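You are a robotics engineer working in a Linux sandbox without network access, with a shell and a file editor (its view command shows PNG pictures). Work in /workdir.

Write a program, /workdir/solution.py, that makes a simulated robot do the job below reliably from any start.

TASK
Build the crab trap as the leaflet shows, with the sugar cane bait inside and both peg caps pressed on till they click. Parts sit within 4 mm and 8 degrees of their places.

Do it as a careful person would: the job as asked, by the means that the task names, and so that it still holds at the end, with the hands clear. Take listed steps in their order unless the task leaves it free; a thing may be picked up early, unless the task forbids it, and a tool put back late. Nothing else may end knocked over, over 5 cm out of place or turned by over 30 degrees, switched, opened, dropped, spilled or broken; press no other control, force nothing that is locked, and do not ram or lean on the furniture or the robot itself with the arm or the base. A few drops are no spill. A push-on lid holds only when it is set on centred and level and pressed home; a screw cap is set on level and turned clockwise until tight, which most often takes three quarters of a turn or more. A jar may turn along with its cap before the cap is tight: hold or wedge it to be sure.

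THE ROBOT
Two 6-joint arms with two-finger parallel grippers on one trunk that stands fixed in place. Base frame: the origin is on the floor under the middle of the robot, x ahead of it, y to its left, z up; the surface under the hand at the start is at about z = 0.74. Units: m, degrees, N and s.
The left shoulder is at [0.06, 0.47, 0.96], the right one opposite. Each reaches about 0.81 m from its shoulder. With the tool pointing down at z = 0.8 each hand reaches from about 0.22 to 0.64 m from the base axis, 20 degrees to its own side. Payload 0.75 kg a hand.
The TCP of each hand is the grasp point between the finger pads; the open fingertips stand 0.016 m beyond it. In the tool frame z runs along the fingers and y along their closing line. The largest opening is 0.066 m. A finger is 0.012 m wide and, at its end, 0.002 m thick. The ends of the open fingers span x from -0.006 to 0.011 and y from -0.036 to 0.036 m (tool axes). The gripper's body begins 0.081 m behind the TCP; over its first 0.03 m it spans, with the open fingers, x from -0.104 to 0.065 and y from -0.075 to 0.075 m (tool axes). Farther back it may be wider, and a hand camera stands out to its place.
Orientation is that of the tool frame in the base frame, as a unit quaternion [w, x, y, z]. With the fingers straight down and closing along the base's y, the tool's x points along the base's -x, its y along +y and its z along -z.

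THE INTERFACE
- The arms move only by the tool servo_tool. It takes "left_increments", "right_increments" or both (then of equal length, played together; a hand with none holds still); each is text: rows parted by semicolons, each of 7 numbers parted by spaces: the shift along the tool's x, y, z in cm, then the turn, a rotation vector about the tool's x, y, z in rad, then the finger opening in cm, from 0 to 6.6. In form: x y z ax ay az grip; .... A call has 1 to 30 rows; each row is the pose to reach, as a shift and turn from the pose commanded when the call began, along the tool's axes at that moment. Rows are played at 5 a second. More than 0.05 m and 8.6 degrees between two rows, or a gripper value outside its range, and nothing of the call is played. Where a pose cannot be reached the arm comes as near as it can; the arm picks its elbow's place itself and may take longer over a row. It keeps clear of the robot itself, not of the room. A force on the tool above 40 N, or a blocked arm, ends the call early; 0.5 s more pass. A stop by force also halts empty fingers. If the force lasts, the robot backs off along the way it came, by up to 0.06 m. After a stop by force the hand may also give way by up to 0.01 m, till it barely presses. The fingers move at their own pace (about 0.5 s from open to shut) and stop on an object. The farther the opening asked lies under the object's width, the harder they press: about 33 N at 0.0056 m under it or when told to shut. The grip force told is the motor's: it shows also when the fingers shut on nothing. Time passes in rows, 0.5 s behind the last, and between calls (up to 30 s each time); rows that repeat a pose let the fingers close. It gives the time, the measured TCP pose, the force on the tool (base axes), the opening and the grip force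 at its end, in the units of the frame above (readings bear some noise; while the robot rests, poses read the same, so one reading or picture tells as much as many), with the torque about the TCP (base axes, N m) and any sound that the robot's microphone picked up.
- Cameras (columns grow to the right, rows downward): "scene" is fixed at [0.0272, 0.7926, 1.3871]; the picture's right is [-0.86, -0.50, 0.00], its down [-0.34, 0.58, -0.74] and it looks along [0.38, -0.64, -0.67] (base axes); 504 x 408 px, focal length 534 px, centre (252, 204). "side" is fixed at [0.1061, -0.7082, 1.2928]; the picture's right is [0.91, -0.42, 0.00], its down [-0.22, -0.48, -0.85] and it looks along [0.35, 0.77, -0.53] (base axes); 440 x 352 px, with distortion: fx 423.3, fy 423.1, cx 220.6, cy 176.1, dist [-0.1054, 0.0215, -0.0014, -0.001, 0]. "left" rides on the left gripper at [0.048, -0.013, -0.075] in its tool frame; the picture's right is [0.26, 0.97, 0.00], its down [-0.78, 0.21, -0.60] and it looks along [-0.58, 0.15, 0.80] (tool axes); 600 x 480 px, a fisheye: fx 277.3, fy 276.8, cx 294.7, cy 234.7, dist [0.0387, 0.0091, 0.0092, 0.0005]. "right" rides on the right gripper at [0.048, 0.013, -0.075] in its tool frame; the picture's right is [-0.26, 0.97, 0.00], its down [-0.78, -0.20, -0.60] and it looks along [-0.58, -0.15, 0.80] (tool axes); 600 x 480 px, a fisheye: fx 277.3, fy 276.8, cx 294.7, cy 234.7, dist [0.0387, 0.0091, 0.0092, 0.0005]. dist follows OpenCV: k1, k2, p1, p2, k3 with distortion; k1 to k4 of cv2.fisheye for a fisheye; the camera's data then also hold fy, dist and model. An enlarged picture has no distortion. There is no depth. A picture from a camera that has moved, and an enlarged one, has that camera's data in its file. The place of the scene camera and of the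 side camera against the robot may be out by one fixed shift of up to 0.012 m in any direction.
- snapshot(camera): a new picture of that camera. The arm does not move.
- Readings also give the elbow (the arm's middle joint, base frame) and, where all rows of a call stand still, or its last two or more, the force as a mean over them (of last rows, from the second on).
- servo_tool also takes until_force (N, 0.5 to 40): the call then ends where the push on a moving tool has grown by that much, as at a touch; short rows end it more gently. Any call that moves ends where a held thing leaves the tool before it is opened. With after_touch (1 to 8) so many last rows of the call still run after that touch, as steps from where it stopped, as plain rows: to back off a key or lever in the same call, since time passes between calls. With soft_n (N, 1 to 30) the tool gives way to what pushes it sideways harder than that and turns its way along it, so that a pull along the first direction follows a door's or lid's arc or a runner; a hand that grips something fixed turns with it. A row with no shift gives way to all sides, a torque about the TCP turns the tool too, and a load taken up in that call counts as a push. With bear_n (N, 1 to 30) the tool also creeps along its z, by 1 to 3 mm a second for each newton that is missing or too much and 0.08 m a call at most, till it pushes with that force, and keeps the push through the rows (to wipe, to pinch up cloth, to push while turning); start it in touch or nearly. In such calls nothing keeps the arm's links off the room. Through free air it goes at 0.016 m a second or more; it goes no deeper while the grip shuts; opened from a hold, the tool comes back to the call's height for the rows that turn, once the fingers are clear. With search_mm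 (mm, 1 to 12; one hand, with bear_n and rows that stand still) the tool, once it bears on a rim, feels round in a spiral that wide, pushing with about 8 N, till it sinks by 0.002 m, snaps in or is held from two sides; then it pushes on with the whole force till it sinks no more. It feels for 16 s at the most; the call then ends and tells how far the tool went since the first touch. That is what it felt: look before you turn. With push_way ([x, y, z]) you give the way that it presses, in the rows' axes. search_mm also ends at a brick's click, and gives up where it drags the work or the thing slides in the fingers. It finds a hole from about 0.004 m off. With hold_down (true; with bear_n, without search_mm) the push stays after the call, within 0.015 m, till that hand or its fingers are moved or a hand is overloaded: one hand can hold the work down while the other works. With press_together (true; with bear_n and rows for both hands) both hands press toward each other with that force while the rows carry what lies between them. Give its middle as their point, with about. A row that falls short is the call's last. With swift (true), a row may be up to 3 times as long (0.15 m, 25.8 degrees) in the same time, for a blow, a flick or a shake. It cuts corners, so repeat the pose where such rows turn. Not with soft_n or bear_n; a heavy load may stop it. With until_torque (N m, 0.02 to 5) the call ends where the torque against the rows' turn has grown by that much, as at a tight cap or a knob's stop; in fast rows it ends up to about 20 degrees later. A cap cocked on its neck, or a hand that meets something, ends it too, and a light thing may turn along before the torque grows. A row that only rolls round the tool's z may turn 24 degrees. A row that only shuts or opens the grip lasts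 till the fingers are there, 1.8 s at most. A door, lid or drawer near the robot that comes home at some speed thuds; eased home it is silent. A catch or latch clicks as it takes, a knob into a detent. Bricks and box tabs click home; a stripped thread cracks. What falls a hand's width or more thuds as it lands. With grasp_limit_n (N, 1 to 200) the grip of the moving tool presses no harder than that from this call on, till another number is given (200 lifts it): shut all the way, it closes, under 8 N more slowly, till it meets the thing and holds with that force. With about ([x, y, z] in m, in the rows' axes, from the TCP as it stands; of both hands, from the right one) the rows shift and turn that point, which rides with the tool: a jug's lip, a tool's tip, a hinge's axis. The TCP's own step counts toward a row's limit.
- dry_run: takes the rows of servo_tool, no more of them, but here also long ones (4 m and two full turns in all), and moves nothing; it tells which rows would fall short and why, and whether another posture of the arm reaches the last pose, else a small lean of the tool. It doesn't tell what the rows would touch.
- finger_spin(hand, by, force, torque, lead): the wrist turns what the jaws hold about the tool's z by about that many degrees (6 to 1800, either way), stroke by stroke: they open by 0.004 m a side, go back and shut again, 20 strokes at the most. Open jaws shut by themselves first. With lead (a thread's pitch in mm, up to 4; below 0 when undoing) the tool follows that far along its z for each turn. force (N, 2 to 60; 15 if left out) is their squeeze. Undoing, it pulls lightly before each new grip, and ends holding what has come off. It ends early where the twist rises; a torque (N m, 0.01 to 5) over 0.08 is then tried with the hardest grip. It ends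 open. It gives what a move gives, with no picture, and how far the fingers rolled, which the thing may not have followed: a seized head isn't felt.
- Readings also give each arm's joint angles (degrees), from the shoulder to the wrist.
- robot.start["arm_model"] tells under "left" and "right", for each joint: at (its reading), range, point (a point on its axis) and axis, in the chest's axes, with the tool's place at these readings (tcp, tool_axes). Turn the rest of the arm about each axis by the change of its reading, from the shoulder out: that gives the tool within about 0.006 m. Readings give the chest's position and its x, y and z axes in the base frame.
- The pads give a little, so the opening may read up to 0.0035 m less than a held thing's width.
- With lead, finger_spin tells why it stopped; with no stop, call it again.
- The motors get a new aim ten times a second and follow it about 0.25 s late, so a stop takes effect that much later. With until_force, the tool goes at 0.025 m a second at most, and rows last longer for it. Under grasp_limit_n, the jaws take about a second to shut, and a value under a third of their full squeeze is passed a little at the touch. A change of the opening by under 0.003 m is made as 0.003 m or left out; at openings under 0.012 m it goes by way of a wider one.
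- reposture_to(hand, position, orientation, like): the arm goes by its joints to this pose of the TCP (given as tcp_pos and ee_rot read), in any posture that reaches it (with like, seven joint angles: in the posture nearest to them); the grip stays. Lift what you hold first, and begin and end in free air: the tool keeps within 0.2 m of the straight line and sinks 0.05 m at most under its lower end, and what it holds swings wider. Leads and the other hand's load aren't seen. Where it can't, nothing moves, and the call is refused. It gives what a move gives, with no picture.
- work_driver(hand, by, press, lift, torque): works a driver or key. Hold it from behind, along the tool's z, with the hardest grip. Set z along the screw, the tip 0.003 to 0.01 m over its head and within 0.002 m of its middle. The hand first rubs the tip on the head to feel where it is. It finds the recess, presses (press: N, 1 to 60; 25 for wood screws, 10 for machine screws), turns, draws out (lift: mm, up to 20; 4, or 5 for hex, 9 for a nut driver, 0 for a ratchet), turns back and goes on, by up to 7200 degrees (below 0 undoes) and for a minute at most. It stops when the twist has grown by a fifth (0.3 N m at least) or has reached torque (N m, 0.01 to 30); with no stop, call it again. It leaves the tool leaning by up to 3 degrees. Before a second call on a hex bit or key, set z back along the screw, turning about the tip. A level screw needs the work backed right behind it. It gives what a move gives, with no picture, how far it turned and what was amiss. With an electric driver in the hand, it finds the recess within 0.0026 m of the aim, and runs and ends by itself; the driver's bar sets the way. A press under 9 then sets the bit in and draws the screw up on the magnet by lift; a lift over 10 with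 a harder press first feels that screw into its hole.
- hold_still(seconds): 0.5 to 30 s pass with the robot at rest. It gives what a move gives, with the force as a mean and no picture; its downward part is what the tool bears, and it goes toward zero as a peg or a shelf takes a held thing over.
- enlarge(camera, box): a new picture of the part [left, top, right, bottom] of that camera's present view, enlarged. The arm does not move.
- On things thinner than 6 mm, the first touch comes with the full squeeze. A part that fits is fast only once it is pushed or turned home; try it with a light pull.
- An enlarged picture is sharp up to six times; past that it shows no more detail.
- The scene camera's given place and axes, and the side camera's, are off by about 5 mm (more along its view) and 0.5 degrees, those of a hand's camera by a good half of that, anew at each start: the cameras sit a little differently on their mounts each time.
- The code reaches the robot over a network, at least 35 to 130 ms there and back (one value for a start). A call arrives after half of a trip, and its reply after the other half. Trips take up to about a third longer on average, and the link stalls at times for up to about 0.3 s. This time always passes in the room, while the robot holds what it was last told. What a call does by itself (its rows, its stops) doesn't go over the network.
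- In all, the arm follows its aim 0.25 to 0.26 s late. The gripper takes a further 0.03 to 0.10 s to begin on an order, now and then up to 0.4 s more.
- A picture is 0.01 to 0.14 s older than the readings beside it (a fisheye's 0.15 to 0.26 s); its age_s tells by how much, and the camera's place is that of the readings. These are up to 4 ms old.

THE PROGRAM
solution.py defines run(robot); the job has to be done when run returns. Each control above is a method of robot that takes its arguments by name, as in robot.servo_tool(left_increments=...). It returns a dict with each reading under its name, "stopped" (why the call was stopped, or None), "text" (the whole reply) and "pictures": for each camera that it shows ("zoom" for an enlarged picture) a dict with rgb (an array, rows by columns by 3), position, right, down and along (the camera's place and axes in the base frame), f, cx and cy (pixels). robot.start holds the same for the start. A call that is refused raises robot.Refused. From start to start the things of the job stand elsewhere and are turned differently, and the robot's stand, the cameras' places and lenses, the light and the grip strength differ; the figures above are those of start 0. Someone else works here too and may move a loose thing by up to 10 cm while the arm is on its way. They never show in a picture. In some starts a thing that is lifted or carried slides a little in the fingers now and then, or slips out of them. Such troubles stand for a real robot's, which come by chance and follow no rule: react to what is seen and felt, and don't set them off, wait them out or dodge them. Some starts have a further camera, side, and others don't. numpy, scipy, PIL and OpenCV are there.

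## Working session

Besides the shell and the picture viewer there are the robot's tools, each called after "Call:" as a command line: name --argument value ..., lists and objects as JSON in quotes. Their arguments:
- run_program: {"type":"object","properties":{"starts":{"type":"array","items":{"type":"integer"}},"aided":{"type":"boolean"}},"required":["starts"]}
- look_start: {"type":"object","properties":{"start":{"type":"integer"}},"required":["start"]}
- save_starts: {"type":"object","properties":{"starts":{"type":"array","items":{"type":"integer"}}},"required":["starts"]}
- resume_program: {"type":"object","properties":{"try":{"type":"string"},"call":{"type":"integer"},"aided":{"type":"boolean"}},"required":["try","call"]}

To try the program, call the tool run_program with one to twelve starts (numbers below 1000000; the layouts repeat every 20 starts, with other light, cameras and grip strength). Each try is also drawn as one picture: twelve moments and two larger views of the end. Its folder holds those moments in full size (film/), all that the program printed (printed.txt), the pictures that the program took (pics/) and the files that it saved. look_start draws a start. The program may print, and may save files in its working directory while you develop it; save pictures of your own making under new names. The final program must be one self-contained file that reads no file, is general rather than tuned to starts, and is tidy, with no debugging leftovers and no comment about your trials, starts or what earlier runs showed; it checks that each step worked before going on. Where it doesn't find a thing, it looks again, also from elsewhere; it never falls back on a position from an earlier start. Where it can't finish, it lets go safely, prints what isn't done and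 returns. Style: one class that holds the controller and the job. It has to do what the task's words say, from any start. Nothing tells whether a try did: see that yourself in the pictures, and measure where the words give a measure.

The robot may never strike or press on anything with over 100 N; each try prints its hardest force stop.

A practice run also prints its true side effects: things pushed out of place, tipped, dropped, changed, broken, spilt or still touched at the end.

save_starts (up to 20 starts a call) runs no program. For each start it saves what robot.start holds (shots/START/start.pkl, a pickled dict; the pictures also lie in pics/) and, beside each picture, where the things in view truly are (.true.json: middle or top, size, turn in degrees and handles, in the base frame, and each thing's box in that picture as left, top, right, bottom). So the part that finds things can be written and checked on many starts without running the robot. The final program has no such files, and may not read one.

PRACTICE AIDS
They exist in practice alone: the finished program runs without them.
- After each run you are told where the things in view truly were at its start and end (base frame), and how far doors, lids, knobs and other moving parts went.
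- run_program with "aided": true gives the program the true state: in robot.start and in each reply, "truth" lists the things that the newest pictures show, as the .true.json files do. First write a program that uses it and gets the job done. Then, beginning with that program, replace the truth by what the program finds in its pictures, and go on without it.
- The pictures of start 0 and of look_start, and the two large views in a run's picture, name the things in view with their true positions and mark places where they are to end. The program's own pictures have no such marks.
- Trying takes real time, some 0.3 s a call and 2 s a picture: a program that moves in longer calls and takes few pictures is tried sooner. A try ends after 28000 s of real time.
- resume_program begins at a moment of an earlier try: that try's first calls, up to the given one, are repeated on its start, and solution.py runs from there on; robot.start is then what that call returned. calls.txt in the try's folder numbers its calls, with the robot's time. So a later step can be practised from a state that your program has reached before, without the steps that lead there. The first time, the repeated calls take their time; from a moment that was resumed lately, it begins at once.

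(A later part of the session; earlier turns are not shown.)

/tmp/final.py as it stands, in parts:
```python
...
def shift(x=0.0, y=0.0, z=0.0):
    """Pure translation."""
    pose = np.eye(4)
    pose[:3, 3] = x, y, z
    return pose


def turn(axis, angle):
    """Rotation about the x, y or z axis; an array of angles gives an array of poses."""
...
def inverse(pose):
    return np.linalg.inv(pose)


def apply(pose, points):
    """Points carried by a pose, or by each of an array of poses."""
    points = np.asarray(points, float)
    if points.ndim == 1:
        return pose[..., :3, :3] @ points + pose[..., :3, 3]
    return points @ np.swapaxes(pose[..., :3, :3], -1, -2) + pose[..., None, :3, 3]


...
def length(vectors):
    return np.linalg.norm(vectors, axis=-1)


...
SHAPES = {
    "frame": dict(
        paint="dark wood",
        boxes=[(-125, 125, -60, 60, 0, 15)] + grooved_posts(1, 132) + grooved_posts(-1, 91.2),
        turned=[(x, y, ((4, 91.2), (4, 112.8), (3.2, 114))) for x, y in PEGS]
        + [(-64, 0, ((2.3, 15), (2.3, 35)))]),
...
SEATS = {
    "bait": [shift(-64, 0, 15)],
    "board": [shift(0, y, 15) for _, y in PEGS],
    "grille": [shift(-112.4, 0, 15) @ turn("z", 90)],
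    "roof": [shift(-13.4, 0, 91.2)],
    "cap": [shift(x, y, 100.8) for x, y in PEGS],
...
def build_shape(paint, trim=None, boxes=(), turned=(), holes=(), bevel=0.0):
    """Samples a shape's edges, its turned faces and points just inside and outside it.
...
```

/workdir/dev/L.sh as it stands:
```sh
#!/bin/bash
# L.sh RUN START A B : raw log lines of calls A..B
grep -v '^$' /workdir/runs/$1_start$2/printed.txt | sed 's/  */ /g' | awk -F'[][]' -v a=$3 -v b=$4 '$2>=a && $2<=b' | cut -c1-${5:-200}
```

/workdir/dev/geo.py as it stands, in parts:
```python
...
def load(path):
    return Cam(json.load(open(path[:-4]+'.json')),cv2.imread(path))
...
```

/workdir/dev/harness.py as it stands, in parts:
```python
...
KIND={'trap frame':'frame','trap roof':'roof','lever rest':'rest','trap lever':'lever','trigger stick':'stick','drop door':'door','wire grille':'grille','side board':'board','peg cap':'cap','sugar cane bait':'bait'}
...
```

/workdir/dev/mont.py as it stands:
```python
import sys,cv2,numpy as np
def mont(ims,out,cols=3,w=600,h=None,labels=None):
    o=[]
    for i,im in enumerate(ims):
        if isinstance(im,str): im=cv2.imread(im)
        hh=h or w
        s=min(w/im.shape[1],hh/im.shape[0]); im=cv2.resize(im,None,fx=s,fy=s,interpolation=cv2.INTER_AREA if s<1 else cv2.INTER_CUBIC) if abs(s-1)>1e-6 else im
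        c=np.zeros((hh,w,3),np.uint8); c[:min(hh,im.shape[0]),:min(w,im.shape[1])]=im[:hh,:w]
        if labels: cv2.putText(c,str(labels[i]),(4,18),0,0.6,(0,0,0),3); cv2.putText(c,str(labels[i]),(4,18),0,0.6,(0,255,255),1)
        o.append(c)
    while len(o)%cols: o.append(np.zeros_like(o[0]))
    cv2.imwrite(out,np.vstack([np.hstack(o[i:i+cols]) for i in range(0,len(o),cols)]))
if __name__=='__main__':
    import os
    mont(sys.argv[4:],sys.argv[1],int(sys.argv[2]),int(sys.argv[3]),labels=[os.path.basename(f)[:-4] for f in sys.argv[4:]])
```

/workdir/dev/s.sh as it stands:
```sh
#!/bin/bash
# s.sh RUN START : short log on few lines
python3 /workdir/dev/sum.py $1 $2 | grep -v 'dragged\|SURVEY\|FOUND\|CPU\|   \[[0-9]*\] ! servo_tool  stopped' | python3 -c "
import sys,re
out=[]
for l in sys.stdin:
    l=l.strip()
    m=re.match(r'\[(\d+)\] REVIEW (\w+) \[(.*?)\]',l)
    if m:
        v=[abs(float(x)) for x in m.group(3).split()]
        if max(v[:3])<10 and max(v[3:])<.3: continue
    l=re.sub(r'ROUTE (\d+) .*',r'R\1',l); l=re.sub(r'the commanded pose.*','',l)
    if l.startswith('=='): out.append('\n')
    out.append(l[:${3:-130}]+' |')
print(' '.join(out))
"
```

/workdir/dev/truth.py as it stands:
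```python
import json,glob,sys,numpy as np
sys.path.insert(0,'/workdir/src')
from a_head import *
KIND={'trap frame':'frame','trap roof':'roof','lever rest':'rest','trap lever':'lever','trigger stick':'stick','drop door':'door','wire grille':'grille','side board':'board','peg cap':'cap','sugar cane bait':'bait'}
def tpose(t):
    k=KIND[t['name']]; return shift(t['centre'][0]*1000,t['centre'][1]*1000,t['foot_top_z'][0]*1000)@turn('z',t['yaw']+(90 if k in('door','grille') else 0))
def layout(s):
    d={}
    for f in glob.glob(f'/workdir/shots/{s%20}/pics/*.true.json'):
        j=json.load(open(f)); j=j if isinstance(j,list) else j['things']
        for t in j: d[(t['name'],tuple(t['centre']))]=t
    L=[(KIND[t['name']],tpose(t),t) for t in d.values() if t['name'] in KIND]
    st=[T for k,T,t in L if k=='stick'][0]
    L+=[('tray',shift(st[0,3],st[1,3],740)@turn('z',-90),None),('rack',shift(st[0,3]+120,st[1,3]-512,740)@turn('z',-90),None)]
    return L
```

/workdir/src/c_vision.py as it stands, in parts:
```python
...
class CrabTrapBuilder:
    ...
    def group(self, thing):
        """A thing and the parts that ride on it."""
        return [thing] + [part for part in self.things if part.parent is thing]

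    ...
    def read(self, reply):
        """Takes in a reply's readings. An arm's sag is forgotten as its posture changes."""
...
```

Call:
run_program --starts '[97,98,99,82,106,92,93,95,90,91,81,88]' --aided true

```text
start 97: the program ran to its end; ended at 664 s after 454 calls; force stops 0; side effects: none; picture: runs/028_start97/film.png
truly, at the start (base frame, m): trap frame middle [0.436, 0.081, 0.806], turned -93.0 degrees; sugar cane bait middle [0.287, 0.014, 0.76], turned 52.0 degrees; side board middle [0.388, -0.185, 0.785], turned -90.0 degrees; side board middle [0.45, -0.185, 0.785], turned -90.0 degrees; wire grille middle [0.512, -0.127, 0.785], turned 0.0 degrees; trap roof middle [0.49, 0.373, 0.753], turned -90.0 degrees; drop door middle [0.512, -0.243, 0.818], turned 0.0 degrees; lever rest middle [0.364, 0.267, 0.779], turned -88.0 degrees; trap lever middle [0.368, 0.533, 0.746], turned -10.0 degrees; trigger stick middle [0.33, 0.327, 0.807], turned -90.0 degrees; peg cap middle [0.36, 0.397, 0.758], turned -40.0 degrees; peg cap middle [0.335, 0.191, 0.75], turned -14.0 degrees; hummingbird feeder leaflet middle [0.671, -0.117, 0.873], turned 90.0 degrees
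truly, at the end (base frame, m): trap frame middle [0.282, -0.067, 0.806], turned -93.0 degrees; sugar cane bait middle [0.286, -0.005, 0.776], turned 29.0 degrees; side board middle [0.235, -0.065, 0.793], turned -93.0 degrees; side board middle [0.329, -0.069, 0.793], turned 87.0 degrees; wire grille middle [0.288, 0.045, 0.793], turned -93.0 degrees; trap roof middle [0.283, -0.053, 0.844], turned -93.0 degrees; drop door middle [0.277, -0.179, 0.826], turned -93.0 degrees; lever rest middle [0.282, -0.067, 0.868], turned 87.0 degrees; trap lever middle [0.281, -0.097, 0.888], turned -92.0 degrees; trigger stick middle [0.285, -0.003, 0.855], turned 162.0 degrees; peg cap middle [0.241, 0.047, 0.851], turned -146.0 degrees; peg cap middle [0.335, 0.042, 0.851], turned -39.0 degrees; brass thumb nut middle [0.347, 0.6, 0.757], turned -90.0 degrees; mainsail middle [0.566, -0.577, 0.851], turned 90.0 degrees; brass thumb nut middle [0.4, 0.6, 0.757], turned -90.0 degrees; brass thumb nut middle [0.453, 0.6, 0.757], turned -90.0 degrees

start 98: the program ran to its end; ended at 657 s after 464 calls; force stops 0; side effects: none; picture: runs/028_start98/film.png
truly, at the start (base frame, m): trap frame middle [0.533, 0.093, 0.806], turned -97.0 degrees; sugar cane bait middle [0.401, 0.045, 0.76], turned 41.0 degrees; side board middle [0.438, -0.185, 0.785], turned -90.0 degrees; side board middle [0.5, -0.185, 0.785], turned -90.0 degrees; wire grille middle [0.562, -0.127, 0.785], turned 0.0 degrees; trap roof middle [0.54, 0.373, 0.753], turned -90.0 degrees; drop door middle [0.562, -0.243, 0.818], turned 0.0 degrees; lever rest middle [0.369, 0.42, 0.779], turned 168.0 degrees; trap lever middle [0.436, 0.369, 0.764], turned -90.0 degrees; trigger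 stick middle [0.38, 0.327, 0.807], turned -90.0 degrees; peg cap middle [0.421, 0.149, 0.75], turned 31.0 degrees; peg cap middle [0.324, 0.499, 0.75], turned -148.0 degrees; hummingbird feeder leaflet middle [0.721, -0.117, 0.873], turned 90.0 degrees
truly, at the end (base frame, m): trap frame middle [0.331, -0.084, 0.806], turned -89.0 degrees; sugar cane bait middle [0.33, -0.022, 0.776], turned -56.0 degrees; side board middle [0.284, -0.086, 0.793], turned -89.0 degrees; side board middle [0.378, -0.082, 0.793], turned 91.0 degrees; wire grille middle [0.328, 0.027, 0.793], turned -89.0 degrees; trap roof middle [0.329, -0.07, 0.844], turned -89.0 degrees; drop door middle [0.334, -0.196, 0.826], turned -89.0 degrees; lever rest middle [0.33, -0.084, 0.868], turned 91.0 degrees; trap lever middle [0.331, -0.114, 0.888], turned -89.0 degrees; trigger stick middle [0.329, -0.021, 0.855], turned 165.0 degrees; peg cap middle [0.375, 0.029, 0.851], turned 22.0 degrees; peg cap middle [0.281, 0.027, 0.851], turned 127.0 degrees; brass thumb nut middle [0.397, 0.6, 0.757], turned -90.0 degrees; brass thumb nut middle [0.45, 0.6, 0.757], turned -90.0 degrees; mainsail middle [0.617, -0.577, 0.851], turned 90.0 degrees; brass thumb nut middle [0.503, 0.6, 0.757], turned -90.0 degrees

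start 99: the program ran to its end; ended at 635 s after 455 calls; force stops 0; side effects: none; picture: runs/028_start99/film.png
truly, at the start (base frame, m): trap frame middle [0.418, 0.103, 0.806], turned 85.0 degrees; sugar cane bait middle [0.244, 0.126, 0.76], turned -4.0 degrees; side board middle [0.338, -0.185, 0.785], turned -90.0 degrees; side board middle [0.4, -0.185, 0.785], turned -90.0 degrees; wire grille middle [0.462, -0.127, 0.785], turned 0.0 degrees; trap roof middle [0.44, 0.365, 0.753], turned -91.0 degrees; drop door middle [0.462, -0.243, 0.818], turned 0.0 degrees; lever rest middle [0.306, 0.116, 0.771], turned -104.0 degrees; trap lever middle [0.336, 0.369, 0.764], turned -95.0 degrees; trigger stick middle [0.28, 0.327, 0.807], turned -90.0 degrees; peg cap middle [0.214, 0.23, 0.75], turned -21.0 degrees; peg cap middle [0.313, 0.533, 0.75], turned 65.0 degrees; crab trap leaflet middle [0.619, 0.307, 0.873], turned -90.0 degrees; hummingbird feeder leaflet middle [0.621, -0.117, 0.873], turned 90.0 degrees
truly, at the end (base frame, m): trap frame middle [0.336, 0.023, 0.806], turned -12.0 degrees; sugar cane bait middle [0.275, 0.036, 0.776], turned -153.0 degrees; side board middle [0.326, -0.023, 0.793], turned 168.0 degrees; side board middle [0.346, 0.068, 0.793], turned -12.0 degrees; wire grille middle [0.227, 0.046, 0.793], turned -12.0 degrees; trap roof middle [0.323, 0.025, 0.844], turned -12.0 degrees; drop door middle [0.446, -0.001, 0.826], turned -12.0 degrees; lever rest middle [0.336, 0.022, 0.868], turned -12.0 degrees; trap lever middle [0.366, 0.016, 0.888], turned -11.0 degrees; trigger stick middle [0.277, 0.033, 0.855], turned -107.0 degrees; peg cap middle [0.236, 0.092, 0.851], turned 51.0 degrees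; peg cap middle [0.217, 0.0, 0.851], turned -79.0 degrees; mainsail middle [0.517, -0.577, 0.851], turned 90.0 degrees; brass thumb nut middle [0.297, 0.6, 0.757], turned -90.0 degrees; brass thumb nut middle [0.35, 0.6, 0.757], turned -90.0 degrees; brass thumb nut middle [0.403, 0.6, 0.757], turned -90.0 degrees

start 82: the program ran to its end; ended at 396 s after 228 calls; force stops 0; side effects: none; picture: runs/028_start82/film.png
truly, at the start (base frame, m): trap frame middle [0.561, 0.034, 0.806], turned -94.0 degrees; sugar cane bait middle [0.427, 0.066, 0.76], turned 60.0 degrees; side board middle [0.488, -0.235, 0.785], turned -90.0 degrees; side board middle [0.55, -0.235, 0.785], turned -90.0 degrees; wire grille middle [0.612, -0.177, 0.785], turned 0.0 degrees; trap roof middle [0.592, 0.345, 0.753], turned -90.0 degrees; drop door middle [0.612, -0.293, 0.818], turned 0.0 degrees; lever rest middle [0.436, 0.416, 0.779], turned 83.0 degrees; trap lever middle [0.491, 0.287, 0.764], turned -94.0 degrees; trigger stick middle [0.43, 0.277, 0.807], turned -90.0 degrees; peg cap middle [0.375, 0.315, 0.75], turned -13.0 degrees; peg cap middle [0.393, 0.132, 0.75], turned 166.0 degrees
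truly, at the end (base frame, m): trap frame middle [0.396, -0.103, 0.806], turned -92.0 degrees; sugar cane bait middle [0.399, -0.041, 0.776], turned 136.0 degrees; side board middle [0.349, -0.101, 0.793], turned -92.0 degrees; side board middle [0.443, -0.104, 0.793], turned 88.0 degrees; wire grille middle [0.605, -0.199, 0.77], turned 0.0 degrees; trap roof middle [0.592, 0.345, 0.753], turned -90.0 degrees; drop door middle [0.612, -0.293, 0.818], turned 0.0 degrees; lever rest middle [0.436, 0.416, 0.779], turned 83.0 degrees; trap lever middle [0.491, 0.287, 0.764], turned -94.0 degrees; trigger stick middle [0.43, 0.277, 0.807], turned -90.0 degrees; peg cap middle [0.375, 0.315, 0.75], turned -13.0 degrees; peg cap middle [0.393, 0.132, 0.75], turned 166.0 degrees; brass thumb nut middle [0.447, 0.55, 0.757], turned -90.0 degrees; brass thumb nut middle [0.5, 0.55, 0.757], turned -90.0 degrees; cover batten middle [0.522, 0.622, 0.763], turned 0.0 degrees; brass thumb nut middle [0.553, 0.55, 0.757], turned -90.0 degrees

start 106: the program ran to its end; ended at 712 s after 509 calls; force stops 0; side effects: none; picture: runs/028_start106/film.png
truly, at the start (base frame, m): trap frame middle [0.509, 0.132, 0.806], turned -95.0 degrees; sugar cane bait middle [0.358, 0.235, 0.76], turned -106.0 degrees; side board middle [0.438, -0.135, 0.785], turned -90.0 degrees; side board middle [0.5, -0.135, 0.785], turned -90.0 degrees; wire grille middle [0.562, -0.077, 0.785], turned 0.0 degrees; trap roof middle [0.532, 0.492, 0.753], turned 96.0 degrees; drop door middle [0.562, -0.193, 0.818], turned 0.0 degrees; lever rest middle [0.327, 0.472, 0.771], turned -169.0 degrees; trap lever middle [0.436, 0.419, 0.764], turned -90.0 degrees; trigger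 stick middle [0.38, 0.377, 0.807], turned -90.0 degrees; peg cap middle [0.319, 0.284, 0.75], turned -57.0 degrees; peg cap middle [0.356, 0.582, 0.75], turned 40.0 degrees; crab trap leaflet middle [0.719, 0.357, 0.873], turned -90.0 degrees; brass thumb nut middle [0.397, 0.65, 0.757], turned -90.0 degrees; brass thumb nut middle [0.45, 0.65, 0.757], turned -90.0 degrees
truly, at the end (base frame, m): trap frame middle [0.342, -0.08, 0.806], turned -92.0 degrees; sugar cane bait middle [0.345, -0.018, 0.776], turned -156.0 degrees; side board middle [0.389, -0.081, 0.793], turned -92.0 degrees; side board middle [0.295, -0.079, 0.793], turned 88.0 degrees; wire grille middle [0.346, 0.032, 0.793], turned -92.0 degrees; trap roof middle [0.341, -0.066, 0.844], turned -92.0 degrees; drop door middle [0.338, -0.193, 0.826], turned -92.0 degrees; lever rest middle [0.341, -0.08, 0.868], turned 88.0 degrees; trap lever middle [0.341, -0.11, 0.888], turned -92.0 degrees; trigger stick middle [0.342, -0.019, 0.855], turned -172.0 degrees; peg cap middle [0.299, 0.033, 0.851], turned -87.0 degrees; peg cap middle [0.393, 0.03, 0.851], turned -22.0 degrees; mainsail middle [0.617, -0.527, 0.851], turned 90.0 degrees; brass thumb nut middle [0.397, 0.65, 0.757], turned -90.0 degrees; brass thumb nut middle [0.45, 0.65, 0.757], turned -90.0 degrees; brass thumb nut middle [0.503, 0.65, 0.757], turned -90.0 degrees

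start 92: the program ran to its end; ended at 603 s after 453 calls; force stops 0; side effects: none; picture: runs/028_start92/film.png
truly, at the start (base frame, m): trap frame middle [0.334, 0.083, 0.806], turned 0.0 degrees; sugar cane bait middle [0.323, -0.034, 0.76], turned -26.0 degrees; side board middle [0.338, -0.235, 0.785], turned -90.0 degrees; side board middle [0.4, -0.235, 0.785], turned -90.0 degrees; wire grille middle [0.462, -0.177, 0.785], turned 0.0 degrees; trap roof middle [0.44, 0.323, 0.753], turned -90.0 degrees; drop door middle [0.462, -0.293, 0.818], turned 0.0 degrees; lever rest middle [0.313, 0.409, 0.779], turned 151.0 degrees; trap lever middle [0.312, 0.479, 0.746], turned -180.0 degrees; trigger stick middle [0.28, 0.277, 0.807], turned -90.0 degrees; peg cap middle [0.227, 0.183, 0.75], turned -165.0 degrees; peg cap middle [0.317, 0.319, 0.758], turned -124.0 degrees; crab trap leaflet middle [0.619, 0.257, 0.873], turned -90.0 degrees; hummingbird feeder leaflet middle [0.621, -0.167, 0.873], turned 90.0 degrees
truly, at the end (base frame, m): trap frame middle [0.316, 0.025, 0.806], turned -12.0 degrees; sugar cane bait middle [0.255, 0.036, 0.776], turned 7.0 degrees; side board middle [0.306, -0.021, 0.793], turned -12.0 degrees; side board middle [0.326, 0.07, 0.793], turned -12.0 degrees; wire grille middle [0.207, 0.047, 0.793], turned -12.0 degrees; trap roof middle [0.303, 0.028, 0.844], turned -11.0 degrees; drop door middle [0.426, 0.002, 0.826], turned -12.0 degrees; lever rest middle [0.316, 0.025, 0.868], turned 169.0 degrees; trap lever middle [0.347, 0.018, 0.888], turned -11.0 degrees; trigger stick middle [0.255, 0.036, 0.855], turned -97.0 degrees; peg cap middle [0.197, 0.001, 0.851], turned -24.0 degrees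; peg cap middle [0.216, 0.093, 0.851], turned 152.0 degrees; brass thumb nut middle [0.297, 0.55, 0.757], turned -90.0 degrees; mainsail middle [0.516, -0.627, 0.851], turned 90.0 degrees; brass thumb nut middle [0.35, 0.55, 0.757], turned -90.0 degrees; brass thumb nut middle [0.403, 0.55, 0.757], turned -90.0 degrees

start 93: the program ran to its end; ended at 607 s after 435 calls; force stops 0; side effects: none; picture: runs/028_start93/film.png
truly, at the start (base frame, m): trap frame middle [0.382, 0.04, 0.806], turned 58.0 degrees; sugar cane bait middle [0.214, 0.408, 0.76], turned 57.0 degrees; side board middle [0.338, -0.235, 0.785], turned -90.0 degrees; side board middle [0.4, -0.235, 0.785], turned -90.0 degrees; wire grille middle [0.462, -0.177, 0.785], turned 0.0 degrees; trap roof middle [0.44, 0.323, 0.753], turned -90.0 degrees; drop door middle [0.462, -0.293, 0.818], turned 0.0 degrees; lever rest middle [0.207, 0.24, 0.771], turned 146.0 degrees; trap lever middle [0.336, 0.319, 0.764], turned -90.0 degrees; trigger stick middle [0.28, 0.277, 0.807], turned -90.0 degrees; peg cap middle [0.229, 0.126, 0.75], turned 161.0 degrees; peg cap middle [0.225, 0.172, 0.75], turned 98.0 degrees; hummingbird feeder leaflet middle [0.621, -0.167, 0.873], turned 90.0 degrees
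truly, at the end (base frame, m): trap frame middle [0.331, -0.018, 0.806], turned -5.0 degrees; side board middle [0.327, -0.065, 0.793], turned -5.0 degrees; side board middle [0.335, 0.028, 0.793], turned -5.0 degrees; wire grille middle [0.219, -0.009, 0.793], turned -5.0 degrees; trap roof middle [0.318, -0.018, 0.844], turned -5.0 degrees; drop door middle [0.443, -0.028, 0.826], turned -5.0 degrees; lever rest middle [0.331, -0.018, 0.868], turned -4.0 degrees; trap lever middle [0.362, -0.021, 0.888], turned -4.0 degrees; trigger stick middle [0.271, -0.016, 0.855], turned -12.0 degrees; peg cap middle [0.216, -0.056, 0.851], turned -129.0 degrees; peg cap middle [0.224, 0.038, 0.851], turned -140.0 degrees; brass thumb nut middle [0.297, 0.55, 0.757], turned -90.0 degrees; mainsail middle [0.516, -0.627, 0.851], turned 90.0 degrees; brass thumb nut middle [0.35, 0.55, 0.757], turned -90.0 degrees; brass thumb nut middle [0.403, 0.55, 0.757], turned -90.0 degrees; cover batten middle [0.372, 0.622, 0.763], turned 0.0 degrees

start 95: the program ran to its end; ended at 700 s after 528 calls; force stops 0; side effects: none; picture: runs/028_start95/film.png
truly, at the start (base frame, m): trap frame middle [0.511, 0.091, 0.806], turned 163.0 degrees; sugar cane bait middle [0.521, 0.246, 0.76], turned 48.0 degrees; side board middle [0.488, -0.135, 0.785], turned -90.0 degrees; side board middle [0.55, -0.135, 0.785], turned -90.0 degrees; wire grille middle [0.612, -0.077, 0.785], turned 0.0 degrees; trap roof middle [0.587, 0.409, 0.753], turned -89.0 degrees; drop door middle [0.612, -0.193, 0.818], turned 0.0 degrees; lever rest middle [0.38, 0.543, 0.771], turned -70.0 degrees; trap lever middle [0.486, 0.419, 0.764], turned -90.0 degrees; trigger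 stick middle [0.43, 0.377, 0.807], turned -90.0 degrees; peg cap middle [0.625, 0.555, 0.75], turned 21.0 degrees; peg cap middle [0.377, 0.49, 0.75], turned -29.0 degrees; hummingbird feeder leaflet middle [0.771, -0.067, 0.873], turned 90.0 degrees
truly, at the end (base frame, m): trap frame middle [0.398, -0.086, 0.806], turned -89.0 degrees; sugar cane bait middle [0.397, -0.023, 0.776], turned 124.0 degrees; side board middle [0.35, -0.086, 0.793], turned -89.0 degrees; side board middle [0.444, -0.084, 0.793], turned -89.0 degrees; wire grille middle [0.395, 0.027, 0.793], turned -89.0 degrees; trap roof middle [0.397, -0.072, 0.844], turned -89.0 degrees; drop door middle [0.399, -0.198, 0.826], turned -89.0 degrees; lever rest middle [0.397, -0.085, 0.868], turned -89.0 degrees; trap lever middle [0.397, -0.115, 0.888], turned -89.0 degrees; trigger stick middle [0.395, -0.024, 0.855], turned -171.0 degrees; peg cap middle [0.349, 0.026, 0.851], turned -52.0 degrees; peg cap middle [0.443, 0.027, 0.851], turned -113.0 degrees; brass thumb nut middle [0.447, 0.65, 0.757], turned -90.0 degrees; mainsail middle [0.666, -0.527, 0.851], turned 90.0 degrees; brass thumb nut middle [0.5, 0.65, 0.757], turned -90.0 degrees

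start 90: the program ran to its end; ended at 280 s after 205 calls; force stops 0; side effects: wtrap side2 is still touched; picture: runs/028_start90/film.png
truly, at the start (base frame, m): trap frame middle [0.365, -0.082, 0.806], turned -6.0 degrees; sugar cane bait middle [0.459, 0.046, 0.76], turned 165.0 degrees; side board middle [0.338, -0.335, 0.785], turned -90.0 degrees; side board middle [0.4, -0.335, 0.785], turned -90.0 degrees; wire grille middle [0.462, -0.277, 0.785], turned 0.0 degrees; trap roof middle [0.441, 0.196, 0.753], turned -90.0 degrees; drop door middle [0.462, -0.393, 0.818], turned 0.0 degrees; lever rest middle [0.25, 0.085, 0.771], turned 4.0 degrees; trap lever middle [0.337, 0.221, 0.764], turned -90.0 degrees; trigger stick middle [0.28, 0.177, 0.807], turned -90.0 degrees; peg cap middle [0.345, 0.023, 0.75], turned -111.0 degrees; peg cap middle [0.213, 0.298, 0.75], turned -28.0 degrees; crab trap leaflet middle [0.619, 0.157, 0.873], turned -90.0 degrees; hummingbird feeder leaflet middle [0.621, -0.267, 0.873], turned 90.0 degrees; mainsail middle [0.516, -0.727, 0.851], turned 90.0 degrees; foresail middle [0.644, -0.705, 0.837], turned 90.0 degrees
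truly, at the end (base frame, m): trap frame middle [0.33, -0.062, 0.806], turned -21.0 degrees; sugar cane bait middle [0.273, -0.04, 0.776], turned 111.0 degrees; side board middle [0.348, -0.018, 0.793], turned -21.0 degrees; side board middle [0.298, -0.468, 1.03], turned 0.0 degrees; wire grille middle [0.462, -0.277, 0.785], turned 0.0 degrees; trap roof middle [0.441, 0.196, 0.753], turned -90.0 degrees; drop door middle [0.462, -0.393, 0.818], turned 0.0 degrees; lever rest middle [0.25, 0.085, 0.771], turned 4.0 degrees; trap lever middle [0.337, 0.221, 0.764], turned -90.0 degrees; trigger stick middle [0.28, 0.177, 0.807], turned -90.0 degrees; peg cap middle [0.345, 0.023, 0.75], turned -111.0 degrees; peg cap middle [0.213, 0.298, 0.75], turned -28.0 degrees; brass thumb nut middle [0.297, 0.45, 0.757], turned -90.0 degrees; brass thumb nut middle [0.35, 0.45, 0.757], turned -90.0 degrees; cover batten middle [0.372, 0.522, 0.763], turned 0.0 degrees; brass thumb nut middle [0.403, 0.45, 0.757], turned -90.0 degrees

start 91: the program ran to its end; ended at 684 s after 485 calls; force stops 0; side effects: none; picture: runs/028_start91/film.png
truly, at the start (base frame, m): trap frame middle [0.315, 0.061, 0.806], turned 80.0 degrees; sugar cane bait middle [0.232, 0.308, 0.76], turned 156.0 degrees; side board middle [0.338, -0.235, 0.785], turned -90.0 degrees; side board middle [0.4, -0.235, 0.785], turned -90.0 degrees; wire grille middle [0.462, -0.177, 0.785], turned 0.0 degrees; trap roof middle [0.44, 0.323, 0.753], turned -90.0 degrees; drop door middle [0.462, -0.293, 0.818], turned 0.0 degrees; lever rest middle [0.342, 0.456, 0.771], turned -168.0 degrees; trap lever middle [0.336, 0.319, 0.764], turned -90.0 degrees; trigger stick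 middle [0.28, 0.277, 0.807], turned -90.0 degrees; peg cap middle [0.225, 0.361, 0.75], turned -69.0 degrees; peg cap middle [0.457, 0.134, 0.75], turned 33.0 degrees; crab trap leaflet middle [0.619, 0.257, 0.873], turned -90.0 degrees; hummingbird feeder leaflet middle [0.621, -0.167, 0.873], turned 90.0 degrees
truly, at the end (base frame, m): trap frame middle [0.318, 0.01, 0.806], turned 7.0 degrees; sugar cane bait middle [0.255, 0.003, 0.776], turned 44.0 degrees; side board middle [0.323, -0.036, 0.793], turned -174.0 degrees; side board middle [0.312, 0.057, 0.793], turned 7.0 degrees; wire grille middle [0.206, -0.002, 0.793], turned 7.0 degrees; trap roof middle [0.304, 0.011, 0.844], turned 7.0 degrees; drop door middle [0.429, 0.023, 0.826], turned 7.0 degrees; lever rest middle [0.318, 0.012, 0.868], turned -173.0 degrees; trap lever middle [0.349, 0.015, 0.888], turned 6.0 degrees; trigger stick middle [0.256, 0.006, 0.855], turned -1.0 degrees; peg cap middle [0.201, 0.044, 0.851], turned -28.0 degrees; peg cap middle [0.212, -0.049, 0.851], turned -19.0 degrees; brass thumb nut middle [0.297, 0.55, 0.757], turned -90.0 degrees; mainsail middle [0.516, -0.627, 0.851], turned 90.0 degrees; brass thumb nut middle [0.35, 0.55, 0.757], turned -90.0 degrees; brass thumb nut middle [0.403, 0.55, 0.757], turned -90.0 degrees

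start 81: the program ran to its end; ended at 713 s after 501 calls; force stops 0; side effects: none; picture: runs/028_start81/film.png
truly, at the start (base frame, m): trap frame middle [0.362, 0.044, 0.806], turned 122.0 degrees; sugar cane bait middle [0.284, 0.323, 0.752], turned 96.0 degrees; side board middle [0.388, -0.235, 0.785], turned -90.0 degrees; side board middle [0.45, -0.235, 0.785], turned -90.0 degrees; wire grille middle [0.512, -0.177, 0.785], turned 0.0 degrees; trap roof middle [0.49, 0.323, 0.753], turned -90.0 degrees; drop door middle [0.512, -0.293, 0.818], turned 0.0 degrees; lever rest middle [0.353, 0.368, 0.779], turned -178.0 degrees; trap lever middle [0.393, 0.318, 0.764], turned -92.0 degrees; trigger stick middle [0.33, 0.277, 0.807], turned -90.0 degrees; peg cap middle [0.39, 0.483, 0.75], turned 46.0 degrees; peg cap middle [0.271, 0.211, 0.75], turned 172.0 degrees; crab trap leaflet middle [0.669, 0.257, 0.873], turned -90.0 degrees; hummingbird feeder leaflet middle [0.671, -0.167, 0.873], turned 90.0 degrees
truly, at the end (base frame, m): trap frame middle [0.297, -0.07, 0.806], turned -93.0 degrees; sugar cane bait middle [0.3, -0.008, 0.776], turned 17.0 degrees; side board middle [0.25, -0.068, 0.793], turned -93.0 degrees; side board middle [0.344, -0.073, 0.793], turned 87.0 degrees; wire grille middle [0.303, 0.042, 0.793], turned 87.0 degrees; trap roof middle [0.296, -0.057, 0.844], turned -94.0 degrees; drop door middle [0.291, -0.182, 0.826], turned -93.0 degrees; lever rest middle [0.296, -0.07, 0.868], turned 87.0 degrees; trap lever middle [0.295, -0.1, 0.888], turned -93.0 degrees; trigger stick middle [0.301, -0.008, 0.855], turned 171.0 degrees; peg cap middle [0.256, 0.044, 0.851], turned -101.0 degrees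; peg cap middle [0.35, 0.039, 0.851], turned -161.0 degrees; brass thumb nut middle [0.347, 0.55, 0.757], turned -90.0 degrees; brass thumb nut middle [0.4, 0.55, 0.757], turned -90.0 degrees; mainsail middle [0.566, -0.627, 0.851], turned 90.0 degrees; brass thumb nut middle [0.453, 0.55, 0.757], turned -90.0 degrees

start 88: the program ran to its end; ended at 706 s after 495 calls; force stops 0; side effects: none; picture: runs/028_start88/film.png
truly, at the start (base frame, m): trap frame middle [0.51, 0.146, 0.806], turned -84.0 degrees; sugar cane bait middle [0.377, 0.147, 0.76], turned -23.0 degrees; side board middle [0.438, -0.135, 0.785], turned -90.0 degrees; side board middle [0.5, -0.135, 0.785], turned -90.0 degrees; wire grille middle [0.562, -0.077, 0.785], turned 0.0 degrees; trap roof middle [0.54, 0.423, 0.753], turned -90.0 degrees; drop door middle [0.562, -0.193, 0.818], turned 0.0 degrees; lever rest middle [0.317, 0.285, 0.771], turned -149.0 degrees; trap lever middle [0.436, 0.419, 0.764], turned -90.0 degrees; trigger stick middle [0.38, 0.377, 0.807], turned -90.0 degrees; peg cap middle [0.328, 0.392, 0.75], turned -52.0 degrees; peg cap middle [0.434, 0.56, 0.75], turned 8.0 degrees; crab trap leaflet middle [0.719, 0.357, 0.873], turned -90.0 degrees; hummingbird feeder leaflet middle [0.721, -0.067, 0.873], turned 90.0 degrees
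truly, at the end (base frame, m): trap frame middle [0.343, -0.093, 0.806], turned -90.0 degrees; sugar cane bait middle [0.344, -0.031, 0.776], turned -68.0 degrees; side board middle [0.296, -0.094, 0.793], turned -90.0 degrees; side board middle [0.39, -0.093, 0.793], turned 90.0 degrees; wire grille middle [0.342, 0.018, 0.793], turned -90.0 degrees; trap roof middle [0.342, -0.079, 0.844], turned -90.0 degrees; drop door middle [0.344, -0.206, 0.826], turned -90.0 degrees; lever rest middle [0.343, -0.093, 0.868], turned 90.0 degrees; trap lever middle [0.344, -0.123, 0.888], turned -90.0 degrees; trigger stick middle [0.342, -0.03, 0.856], turned -169.0 degrees; peg cap middle [0.39, 0.019, 0.851], turned -136.0 degrees; peg cap middle [0.296, 0.018, 0.851], turned -7.0 degrees; mainsail middle [0.617, -0.527, 0.851], turned 90.0 degrees; brass thumb nut middle [0.397, 0.65, 0.757], turned -90.0 degrees; brass thumb nut middle [0.45, 0.65, 0.757], turned -90.0 degrees; brass thumb nut middle [0.503, 0.65, 0.757], turned -90.0 degrees
```

```bash
cd /workdir; for s in 97 98 99 82 106 92 93 95 90 91 81 88; do dev/s.sh 028 $s 120; done | sed -E 's/ r[0-9] / /g; s/ r[0-9] / /g; s/\{[0-9]+ trap [^}]*\} ?//g'
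```

```text
 == 028_start97 | 19 bait l1 | [27] TROUBLE the frame is not where it was | [31] REVIEW frame [56.1 5.7 0 0 0 0] 0.89 | slid[0.5 0 -5.3] ok | [60] R22 | 92 board ok | 130 board ok | 171 grille ok | 207 roof l2 ok | 241 cap l3 p6 snap p12 ok | 269 cap l3 p6 snap p12 ok | 298 door ok | 326 rest l2 ok | [352] ASIDE lever left [480.1 397.8] 31.01 | [359] TROUBLE the left arm was stopped: stopped in row 17 (left hand): the held thing left the tool;  | [359] TROUBLE the left arm was stopped: stopped in row 17 (left hand): the held thing left the tool;  | 364 lever l5 ok | 404 stick l3 ok | [453] FINAL | The crab trap is built. |

 == 028_start98 | 13 bait l1 took [-1.3 0.2 -1.1 0.1 -0.2 6.3] ok | [42] R23 | [42] ASIDE cap left [317 196.9] 4.23 | took [-0.3 0.9 -1.1 0.1 0.2 -5.7] | [67] R23 | 99 board r6 ok | 147 board slid[0.1 0 3.6] ok | 188 grille took [-2.4 -3.1 -2.6 0.6 -0.4 0] | ok | 233 roof l2 | [236] REVIEW door [-2.8 117.9 0 0 0 0] 0.90 | ok | 263 cap l3 p6 snap p12 ok | 293 cap l3 p6 snap p12 ok | [324] REVIEW door [2 -118.1 0 0 0 0] 0.95 | 324 door ok | 354 rest l2 ok | 382 lever l4 ok | 420 stick l3 ok | [463] FINAL | The crab trap is built. |

 == 028_start99 | 13 bait l1 ok | [41] R13 | [41] ASIDE rest left [269.7 165.5] 1.55 | 77 board ok | 115 board ok | 157 grille ok | 198 roof l2 ok | 228 cap l3 snap p6 ok | 258 cap l4 took [0 2.3 -1.2 2.6 -0.2 9.3] snap p6 ok | [284] R3 | [296] R2 | [308] R2 | [319] R1 | 319 door ok | 349 rest l1 ok | 375 lever l2 ok | 411 stick l2 took [0.3 -0.2 -1.7 0 0.1 6.3] ok | [454] FINAL | The crab trap is built. |

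 == 028_start82 | 13 bait l2 | [15] REVIEW board [4.6 55.8 0 0 0 0.2] 0.84 | [21] TROUBLE the frame is not where it was | [25] REVIEW frame [-30.5 4.1 0 0 0 0] 0.88 | ok | [54] R23 | 87 board | [92] REVIEW board [1.5 -54.6 0 0 0 0] 1.00 | [92] TROUBLE the board stands otherwise than it seemed | 94 board ok | 132 board ok | 171 grille took [0.9 4.9 -3.8 -1 0.1 0.1] | [180] TROUBLE the right arm was stopped: stopped in row 5 (right hand): the held thing left the tool;  | [180] TROUBLE the right arm was stopped: stopped in row 5 (right hand): the held thing left the tool;  | [185] REVIEW grille [-1.1 12.6 8 0 0 0.1] 0.82 | 185 grille | [189] TROUBLE the grille is not where it was | 193 grille | [195] TROUBLE the grille is not where it was | [199] REVIEW grille [-11.5 -6.5 0 0 0 0] 0.79 | 199 grille | [201] TROUBLE the grille is not where it was | 205 grille | [207] TROUBLE the grille is not where it was | 211 grille | [213] TROUBLE the grille is not where it was | 217 grille | [219] TROUBLE the grille is not where it was | 223 grille | [225] TROUBLE the grille is not where it was | Stopped, because the grille is not where it was. Not fitted: grille, roof, cap, cap, door, rest, lever, stick. |

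 == 028_start106 | 15 bait l1 ok | [43] R20 | | 72 board | [79] TROUBLE the right arm was stopped: stopped in row 6 (right hand): the held thing left the tool;  | 84 board ok | 129 board ok | [167] R12 | 193 grille took [2.3 2.6 -2.3 -0.8 0.3 -0.1] ok | 240 roof l2 slid[0.5 5.3 1.5] ok | 277 cap l3 took [-1.5 1.3 -0.2 -0.1 -0.3 -5.7] p6 snap p12 ok | 309 cap l3 p6 snap p12 ok | 337 door ok | 367 rest l2 r11 ok | 398 lever l4 r10 slid[0.3 -0.4 -3.3] ok | 462 stick l3 ok | [508] FINAL | The crab trap is built. |

 == 028_start92 | [7] REVIEW frame [0 0.2 0 0 0 3.1] 0.97 | 17 bait l1 ok | [42] R8 | 59 board | | ok | 100 board ok | [144] R3 | [155] R1 | 155 grille ok | 196 roof l2 ok | 230 cap l4 snap p6 ok | 260 cap l5 p6 snap p12 ok | 287 door ok | 317 rest l1 ok | 344 lever l3 ok | 402 stick l3 r12 ok | [452] FINAL | The crab trap is built. |

 == 028_start93 | 15 bait l3 ok | [41] R9 | 58 board r7 ok | 114 board | ok | 159 grille ok | 201 roof l2 | ok | 235 cap l4 took [0 0.6 0 -0.2 -0.2 3.9] p6 snap p12 ok | 262 cap l4 p6 snap p12 ok | 291 door ok | 320 rest l8 ok | 352 lever l2 ok | 387 stick l3 ok | [434] FINAL | The crab trap is built. |

 == 028_start95 | 15 bait l3 slid[0 -0.7 3.3] ok | [42] R18 | 72 board ok | 113 board r7 ok | [185] R8 | [204] R1 | 204 grille r18 slid[-4.2 8.3 -1.8] ok | 245 roof l3 | [248] REVIEW door [-1.6 89.9 0 0 0 0.1] 0.89 | [255] REVIEW door [0.2 -62.7 0 0 0 -0.1] 0.91 | r16 slid[2.3 3.6 0.3] ok | 310 cap l3 snap p6 ok | 338 cap l4 p6 snap p12 ok | 366 door ok | 399 rest l3 slid[2.8 5 -1.8] ok | 427 lever l6 ok | 478 stick l4 ok | [527] FINAL | The crab trap is built. |

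 == 028_start90 | 28 bait l2 | ok [2.1 -1 0.2 0.2 0.1 0] | [57] R5 | 71 board ok | 113 board {165 trap 411 0.57/0.8/ | [186] TROUBLE the frame is not where it was | [187] TROUBLE the frame is not where it was | [189] TROUBLE the right arm was stopped: row 5 (row 5: joint 5 at its end (1 is at the shoulder); short by 0.012 m and 1 | [191] TROUBLE the right arm was stopped: row 1 (row 1: joint 5 at its end (1 is at the shoulder); short by 0.027 m and 0 | [193] TROUBLE the right arm was stopped: row 1 (row 1: joint 5 at its end (1 is at the shoulder); short by 0.031 m and 0 | [195] TROUBLE the right arm was stopped: row 1 (row 1: joint 5 at its end (1 is at the shoulder); short by 0.034 m and 0 | [197] TROUBLE the right arm was stopped: row 1 (row 1: joint 5 at its end (1 is at the shoulder); short by 0.04 m and 1. | [199] TROUBLE the right arm was stopped: row 1 (row 1: joint 5 at its end (1 is at the shoulder); short by 0.042 m and 0 | [201] TROUBLE the right arm was stopped: row 1 (row 1: joint 5 at its end (1 is at the shoulder); short by 0.017 m and 0 | Stopped, because the right arm was stopped: row 1 (row 1: joint 5 at its end (1 is at the shoulder); short by 0.017 m an |

 == 028_start91 | 13 bait l2 r18 ok | [58] R13 | [71] R11 | [100] R1 | 100 board r7 ok | 152 board slid[1.8 0 3.7] ok | 194 grille ok | 233 roof l2 ok | 268 cap l3 snap p6 ok err [-0.5 2.1 0.1] | 298 cap l5 | [302] TROUBLE the left arm was stopped: row 4 (row 4: the arm would meet the robot's body; short by 0.01 m and 0.0 degre | 304 cap l5 p6 snap p12 ok | 332 door ok | 367 rest l1 ok | 396 lever l2 ok | 437 stick l3 ok | [484] FINAL rest[0.4 3 -0.1 2 0 0.6] | The crab trap is built. |

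 == 028_start81 | [13] ASIDE bait left [260.7 325.2] 7.18 | [30] ASIDE bait left [276.2 -89.9] 10.17 | 47 bait slid[0.1 0.2 -3.2] ok | [72] R21 | 102 board r16 slid[0 0.6 -3.4] ok | 168 board r16 ok | 230 grille slid[0.8 7.1 0.9] ok | 270 roof l2 ok | 303 cap l3 p6 snap p12 ok | 331 cap l3 snap p6 ok | 360 door ok | 389 rest l1 ok | 418 lever l2 ok | 454 stick l3 ok | [500] FINAL roof[-0.3 -2.5 0.2 -0.1 0 -0.9] | The crab trap is built. |

 == 028_start88 | 17 bait l1 ok | [44] R20 | 73 board ok | [115] R13 | 137 board ok | 181 grille | [183] REVIEW door [-2.2 -11.6 0 0 0 0] 0.98 | [191] REVIEW cap [1.9 -10 0 0 0 0] 0.99 | slid[1.1 2.6 -8.7] ok | 222 roof l3 | [232] REVIEW door [-0.3 13.6 0 0 0 0] 0.95 | ok | 256 cap l4 p6 snap p12 ok | [284] ASIDE cap left [524.2 556.1] 7.10 | [298] ASIDE cap left [524.1 555.9] 6.55 | [312] ASIDE cap left [544.1 532.2] 34.88 | 326 cap l3 p6 snap p12 ok | 355 door ok | 387 rest l3 ok | 413 lever l5 ok | 448 stick l3 ok | [494] FINAL | The crab trap is built. |
```

```bash
cd /workdir && cat > dev/errs.py <<'E'
"""errs.py RUN...: true offsets of the parts from their seats at the end of aided runs, in the frame's axes"""
from load import *
SH={k:build_shape(**v) for k,v in SHAPES.items()}
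def final(d):
    C=pickle.load(open(d+'/calls.pkl','rb')); T=[r['truth'] for n,k,r in C if r.get('truth') and n=='snapshot'][-2:]
    out={}
    for tr in T:
        fr=[u for u in tr if u['name']=='trap frame']
        if not fr: continue
        F=shift(*np.array(fr[0]['centre'][:2])*1000,740)@turn('z',fr[0]['yaw'])
        for u in tr:
            k=KIND.get(u['name'])
            if k in SEATS:
                c=apply(inverse(F),np.array(u['centre'])*1000); es=[c-apply(s,SH[k].middle) for s in SEATS[k]]; i=np.argmin([length(e) for e in es])
                out[k+str(i)*(len(es)>1)]=(es[i],u['tilt'])
    return out
if __name__=='__main__':
  A={}
  for run in sys.argv[1:]:
    for d in sorted(glob.glob('/workdir/runs/%s_start*'%run)):
        if 'is built' not in open(d+'/printed.txt').read(): continue
        o=final(d)
        for k,v in o.items(): A.setdefault(k,[]).append(np.r_[v[0],v[1]])
        print(d[-12:],' '.join('%s%s/%d'%(k,v[0].round(1),v[1]) for k,v in o.items() if length(v[0])>2.2 or v[1]>3))
  for k,v in A.items(): v=np.array(v); print(k,len(v),'mean',v.mean(0).round(1),'sd',v.std(0).round(1),'max',length(v[:,:3]).max().round(1))
E
python3 dev/errs.py 027 028; python3 - <<'E'
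import pickle
C=pickle.load(open('/workdir/runs/028_start93/calls.pkl','rb')); print([u for u in C[-1][2]['truth']][:3])
E
```

```text
/027_start83 
/027_start84 stick[-1.5  0.8  1.5]/2
/027_start96 
028_start106 bait[1.9 0.8 1. ]/0 stick[ 1.  -2.1  0.5]/0
/028_start81 
/028_start88 bait[2. 1. 1.]/0
/028_start91 roof[-0.4  2.7 -0.2]/0 stick[-0.   3.6  0.5]/0
/028_start92 bait[ 2.  -1.9  1. ]/0
/028_start93 stick[ 2.1 -3.2  0.5]/0
/028_start95 lever[-2.1 -1.5 -0.5]/0
/028_start97 bait[1.9 0.7 1. ]/0
/028_start98 bait[2.  0.1 1. ]/0
/028_start99 stick[ 2.2 -2.5  0.5]/0
bait 13 mean [1.6 0.  1.  0. ] sd [0.4 0.8 0.  0. ] max 3.0
board1 13 mean [0.1 0.2 0.5 0. ] sd [0.7 0.4 0.  0. ] max 1.8
board0 13 mean [-0.3 -0.5  0.5  0. ] sd [0.6 0.5 0.  0. ] max 1.7
grille 13 mean [ 0.5 -0.3  0.5  0. ] sd [0.6 0.8 0.  0. ] max 1.8
roof 13 mean [-0.1 -0.4 -0.2  0. ] sd [0.5 1.2 0.  0. ] max 2.7
door 13 mean [-0.2  0.1  1.   0. ] sd [0.6 0.6 0.  0. ] max 1.7
rest 13 mean [-0.  -0.2 -0.7  0. ] sd [0.3 0.8 0.  0. ] max 2.1
lever 13 mean [-0.6 -0.  -0.5  0. ] sd [0.8 0.8 0.  0. ] max 2.6
stick 13 mean [-0.1 -0.6  0.7  0.3] sd [1.4 1.8 0.4 0.7] max 3.9
cap1 13 mean [ 0.7 -0.   0.2  0. ] sd [0.6 0.7 0.  0. ] max 1.6
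cap0 13 mean [ 0.4 -0.4  0.2  0. ] sd [0.3 0.6 0.  0. ] max 1.6
[{'name': 'trap frame', 'centre': [0.331, -0.018, 0.806], 'size': [0.25, 0.12, 0.132], 'yaw': -5.0, 'tilt': 0, 'foot_top_z': [0.74, 0.872]}, {'name': 'sugar cane bait', 'centre': [0.269, -0.013, 0.776], 'size': [0.026, 0.026, 0.04], 'yaw': 5.0, 'tilt': 0, 'foot_top_z': [0.756, 0.796]}, {'name': 'side board', 'centre': [0.327, -0.065, 0.793], 'size': [0.213, 0.008, 0.075], 'yaw': -5.0, 'tilt': 0, 'foot_top_z': [0.756, 0.831]}]
```

```bash
cd /workdir && cat > /tmp/t.py <<'E'
import sys; sys.path.insert(0,'/workdir/dev')
from errs import *
import re
for run in ('028_start91','028_start81','028_start93','028_start99','028_start95','028_start92'):
    d='/workdir/runs/'+run; C=pickle.load(open(d+'/calls.pkl','rb'))
    ways={int(m.group(1)):m.group(2) for m in re.finditer(r'\[(\d+)\] WAY (\w+)',open(d+'/printed.txt').read())}
    print(run); line=''; cur=None; acc={}
    for i,(n,k,r) in enumerate(C):
        if n=='snapshot':
            tr=r['truth']; fr=[u for u in tr if u['name']=='trap frame']
            if fr:
                F=shift(*np.array(fr[0]['centre'][:2])*1000,740)@turn('z',fr[0]['yaw'])
                for u in tr:
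                    kk=KIND.get(u['name'])
                    if kk in('roof','stick'):
                        e=apply(inverse(F),np.array(u['centre'])*1000)-apply(SEATS[kk][0],SH[kk].middle)
                        if length(e)<6: acc.setdefault(kk,[]).append('%.1f'%e[1] if kk=='roof' else '%d:%s'%(i+1,e.round(1)))
        if i+1 in ways and acc: acc['roof'].append('|'+ways[i+1])
    for k,v in acc.items():
        import itertools
        print('  ',k,' '.join(x for x,_ in itertools.groupby(v)))
E
python3 /tmp/t.py; dev/L.sh 028 93 410 435 170 | grep -v rub
```

```text
028_start91
   roof 0.6 |cap 0.6 1.6 |cap 1.6 |cap 1.6 |door 1.6 |rest 1.6 2.7 |lever 2.7 |stick 2.7
   stick 474:[-0.1  2.6  1.5] 478:[-0.   3.6  0.5] 481:[-0.   3.6  0.5] 484:[-0.   3.6  0.5]
028_start81
   roof -0.7 |cap -0.7 |cap -0.7 |door -0.7 |rest -0.7 -1.7 |lever -1.7 |stick -1.7
   stick 490:[-0.  -1.2  0.5] 494:[-0.1  0.7  0.5] 497:[-0.1  0.7  0.5] 500:[-0.1  0.7  0.5]
028_start93
   roof -0.1 -1.0 |cap -1.0 |cap -1.0 |door -1.0 |rest -1.0 -1.1 |lever -1.1 |stick -1.1
   stick 424:[ 1.  -2.3  0.5] 428:[ 2.1 -3.2  0.5] 431:[ 2.1 -3.2  0.5] 434:[ 2.1 -3.2  0.5]
028_start99
   roof 0.1 |cap 0.1 |cap 0.1 0.6 -0.1 0.9 0.4 0.2 |door 0.2 |rest 0.2 -0.7 |lever -0.7 |stick -0.7
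   stick 444:[ 1.  -1.7  0.5] 448:[ 2.2 -2.5  0.5] 451:[ 2.2 -2.5  0.5] 454:[ 2.2 -2.5  0.5]
028_start95
   roof -0.8 0.2 |cap 0.2 -0.8 |cap -0.8 0.2 |door 0.2 -0.8 |rest -0.8 -1.7 -0.8 |lever -0.8 |stick -0.8
   stick 517:[-1.  -1.9  1.5] 521:[-0.  -1.9  0.5] 524:[-0.  -1.9  0.5] 527:[-0.  -1.9  0.5]
028_start92
   roof 0.2 1.2 |cap 1.2 |cap 1.2 0.2 |door 0.2 |rest 0.2 1.2 |lever 1.2 |stick 1.2 0.2
   stick 442:[ 0.  -1.9  0.5] 446:[ 0.  -1.9  0.5] 449:[ 0.  -1.9  0.5] 452:[ 0.  -1.9  0.5]
[421] LOOK l trap 544 0.78/1.0/2 frame 54 0.78/1.0/1 stick 39 0.74/1.0/0 | slid [0.1 -1 -0.2] err [1.1 -0.1 -0.8]
[421] off [-1.6 -2.2 55.3 -0.3 0.4 0.1]
[424] LOOK l trap 570 0.76/1.0/0 frame 55 0.75/1.0/0 stick 25 0.81/0.9/0 | slid [0.1 -1 -0.8] err [0.6 0.1 -0.8]
[424] off [0.9 -2.2 1.3 -0.1 -0.5 0]
[428] LOOK l trap 684 0.75/1.0/0 frame 46 0.74/1.0/1 
[428] PLACED stick True [0.9 -1.3 0 0.4 0.3 0] err [0.8 -1.2 0.4] 587s
[431] LOOK r trap 623 0.73/0.9/2 frame 132 0.69/0.9/3 
[434] LOOK l trap 641 0.70/0.7/4 frame 158 0.70/0.7/1 roof 194 0.67/0.9/4 (w 195 0.67/1) cap 25 0.66/1.0/1 (w 25 0.71/1) cap 25 0.66/1.0/0 (w 24 0.66/0) 
[434] FINAL
```

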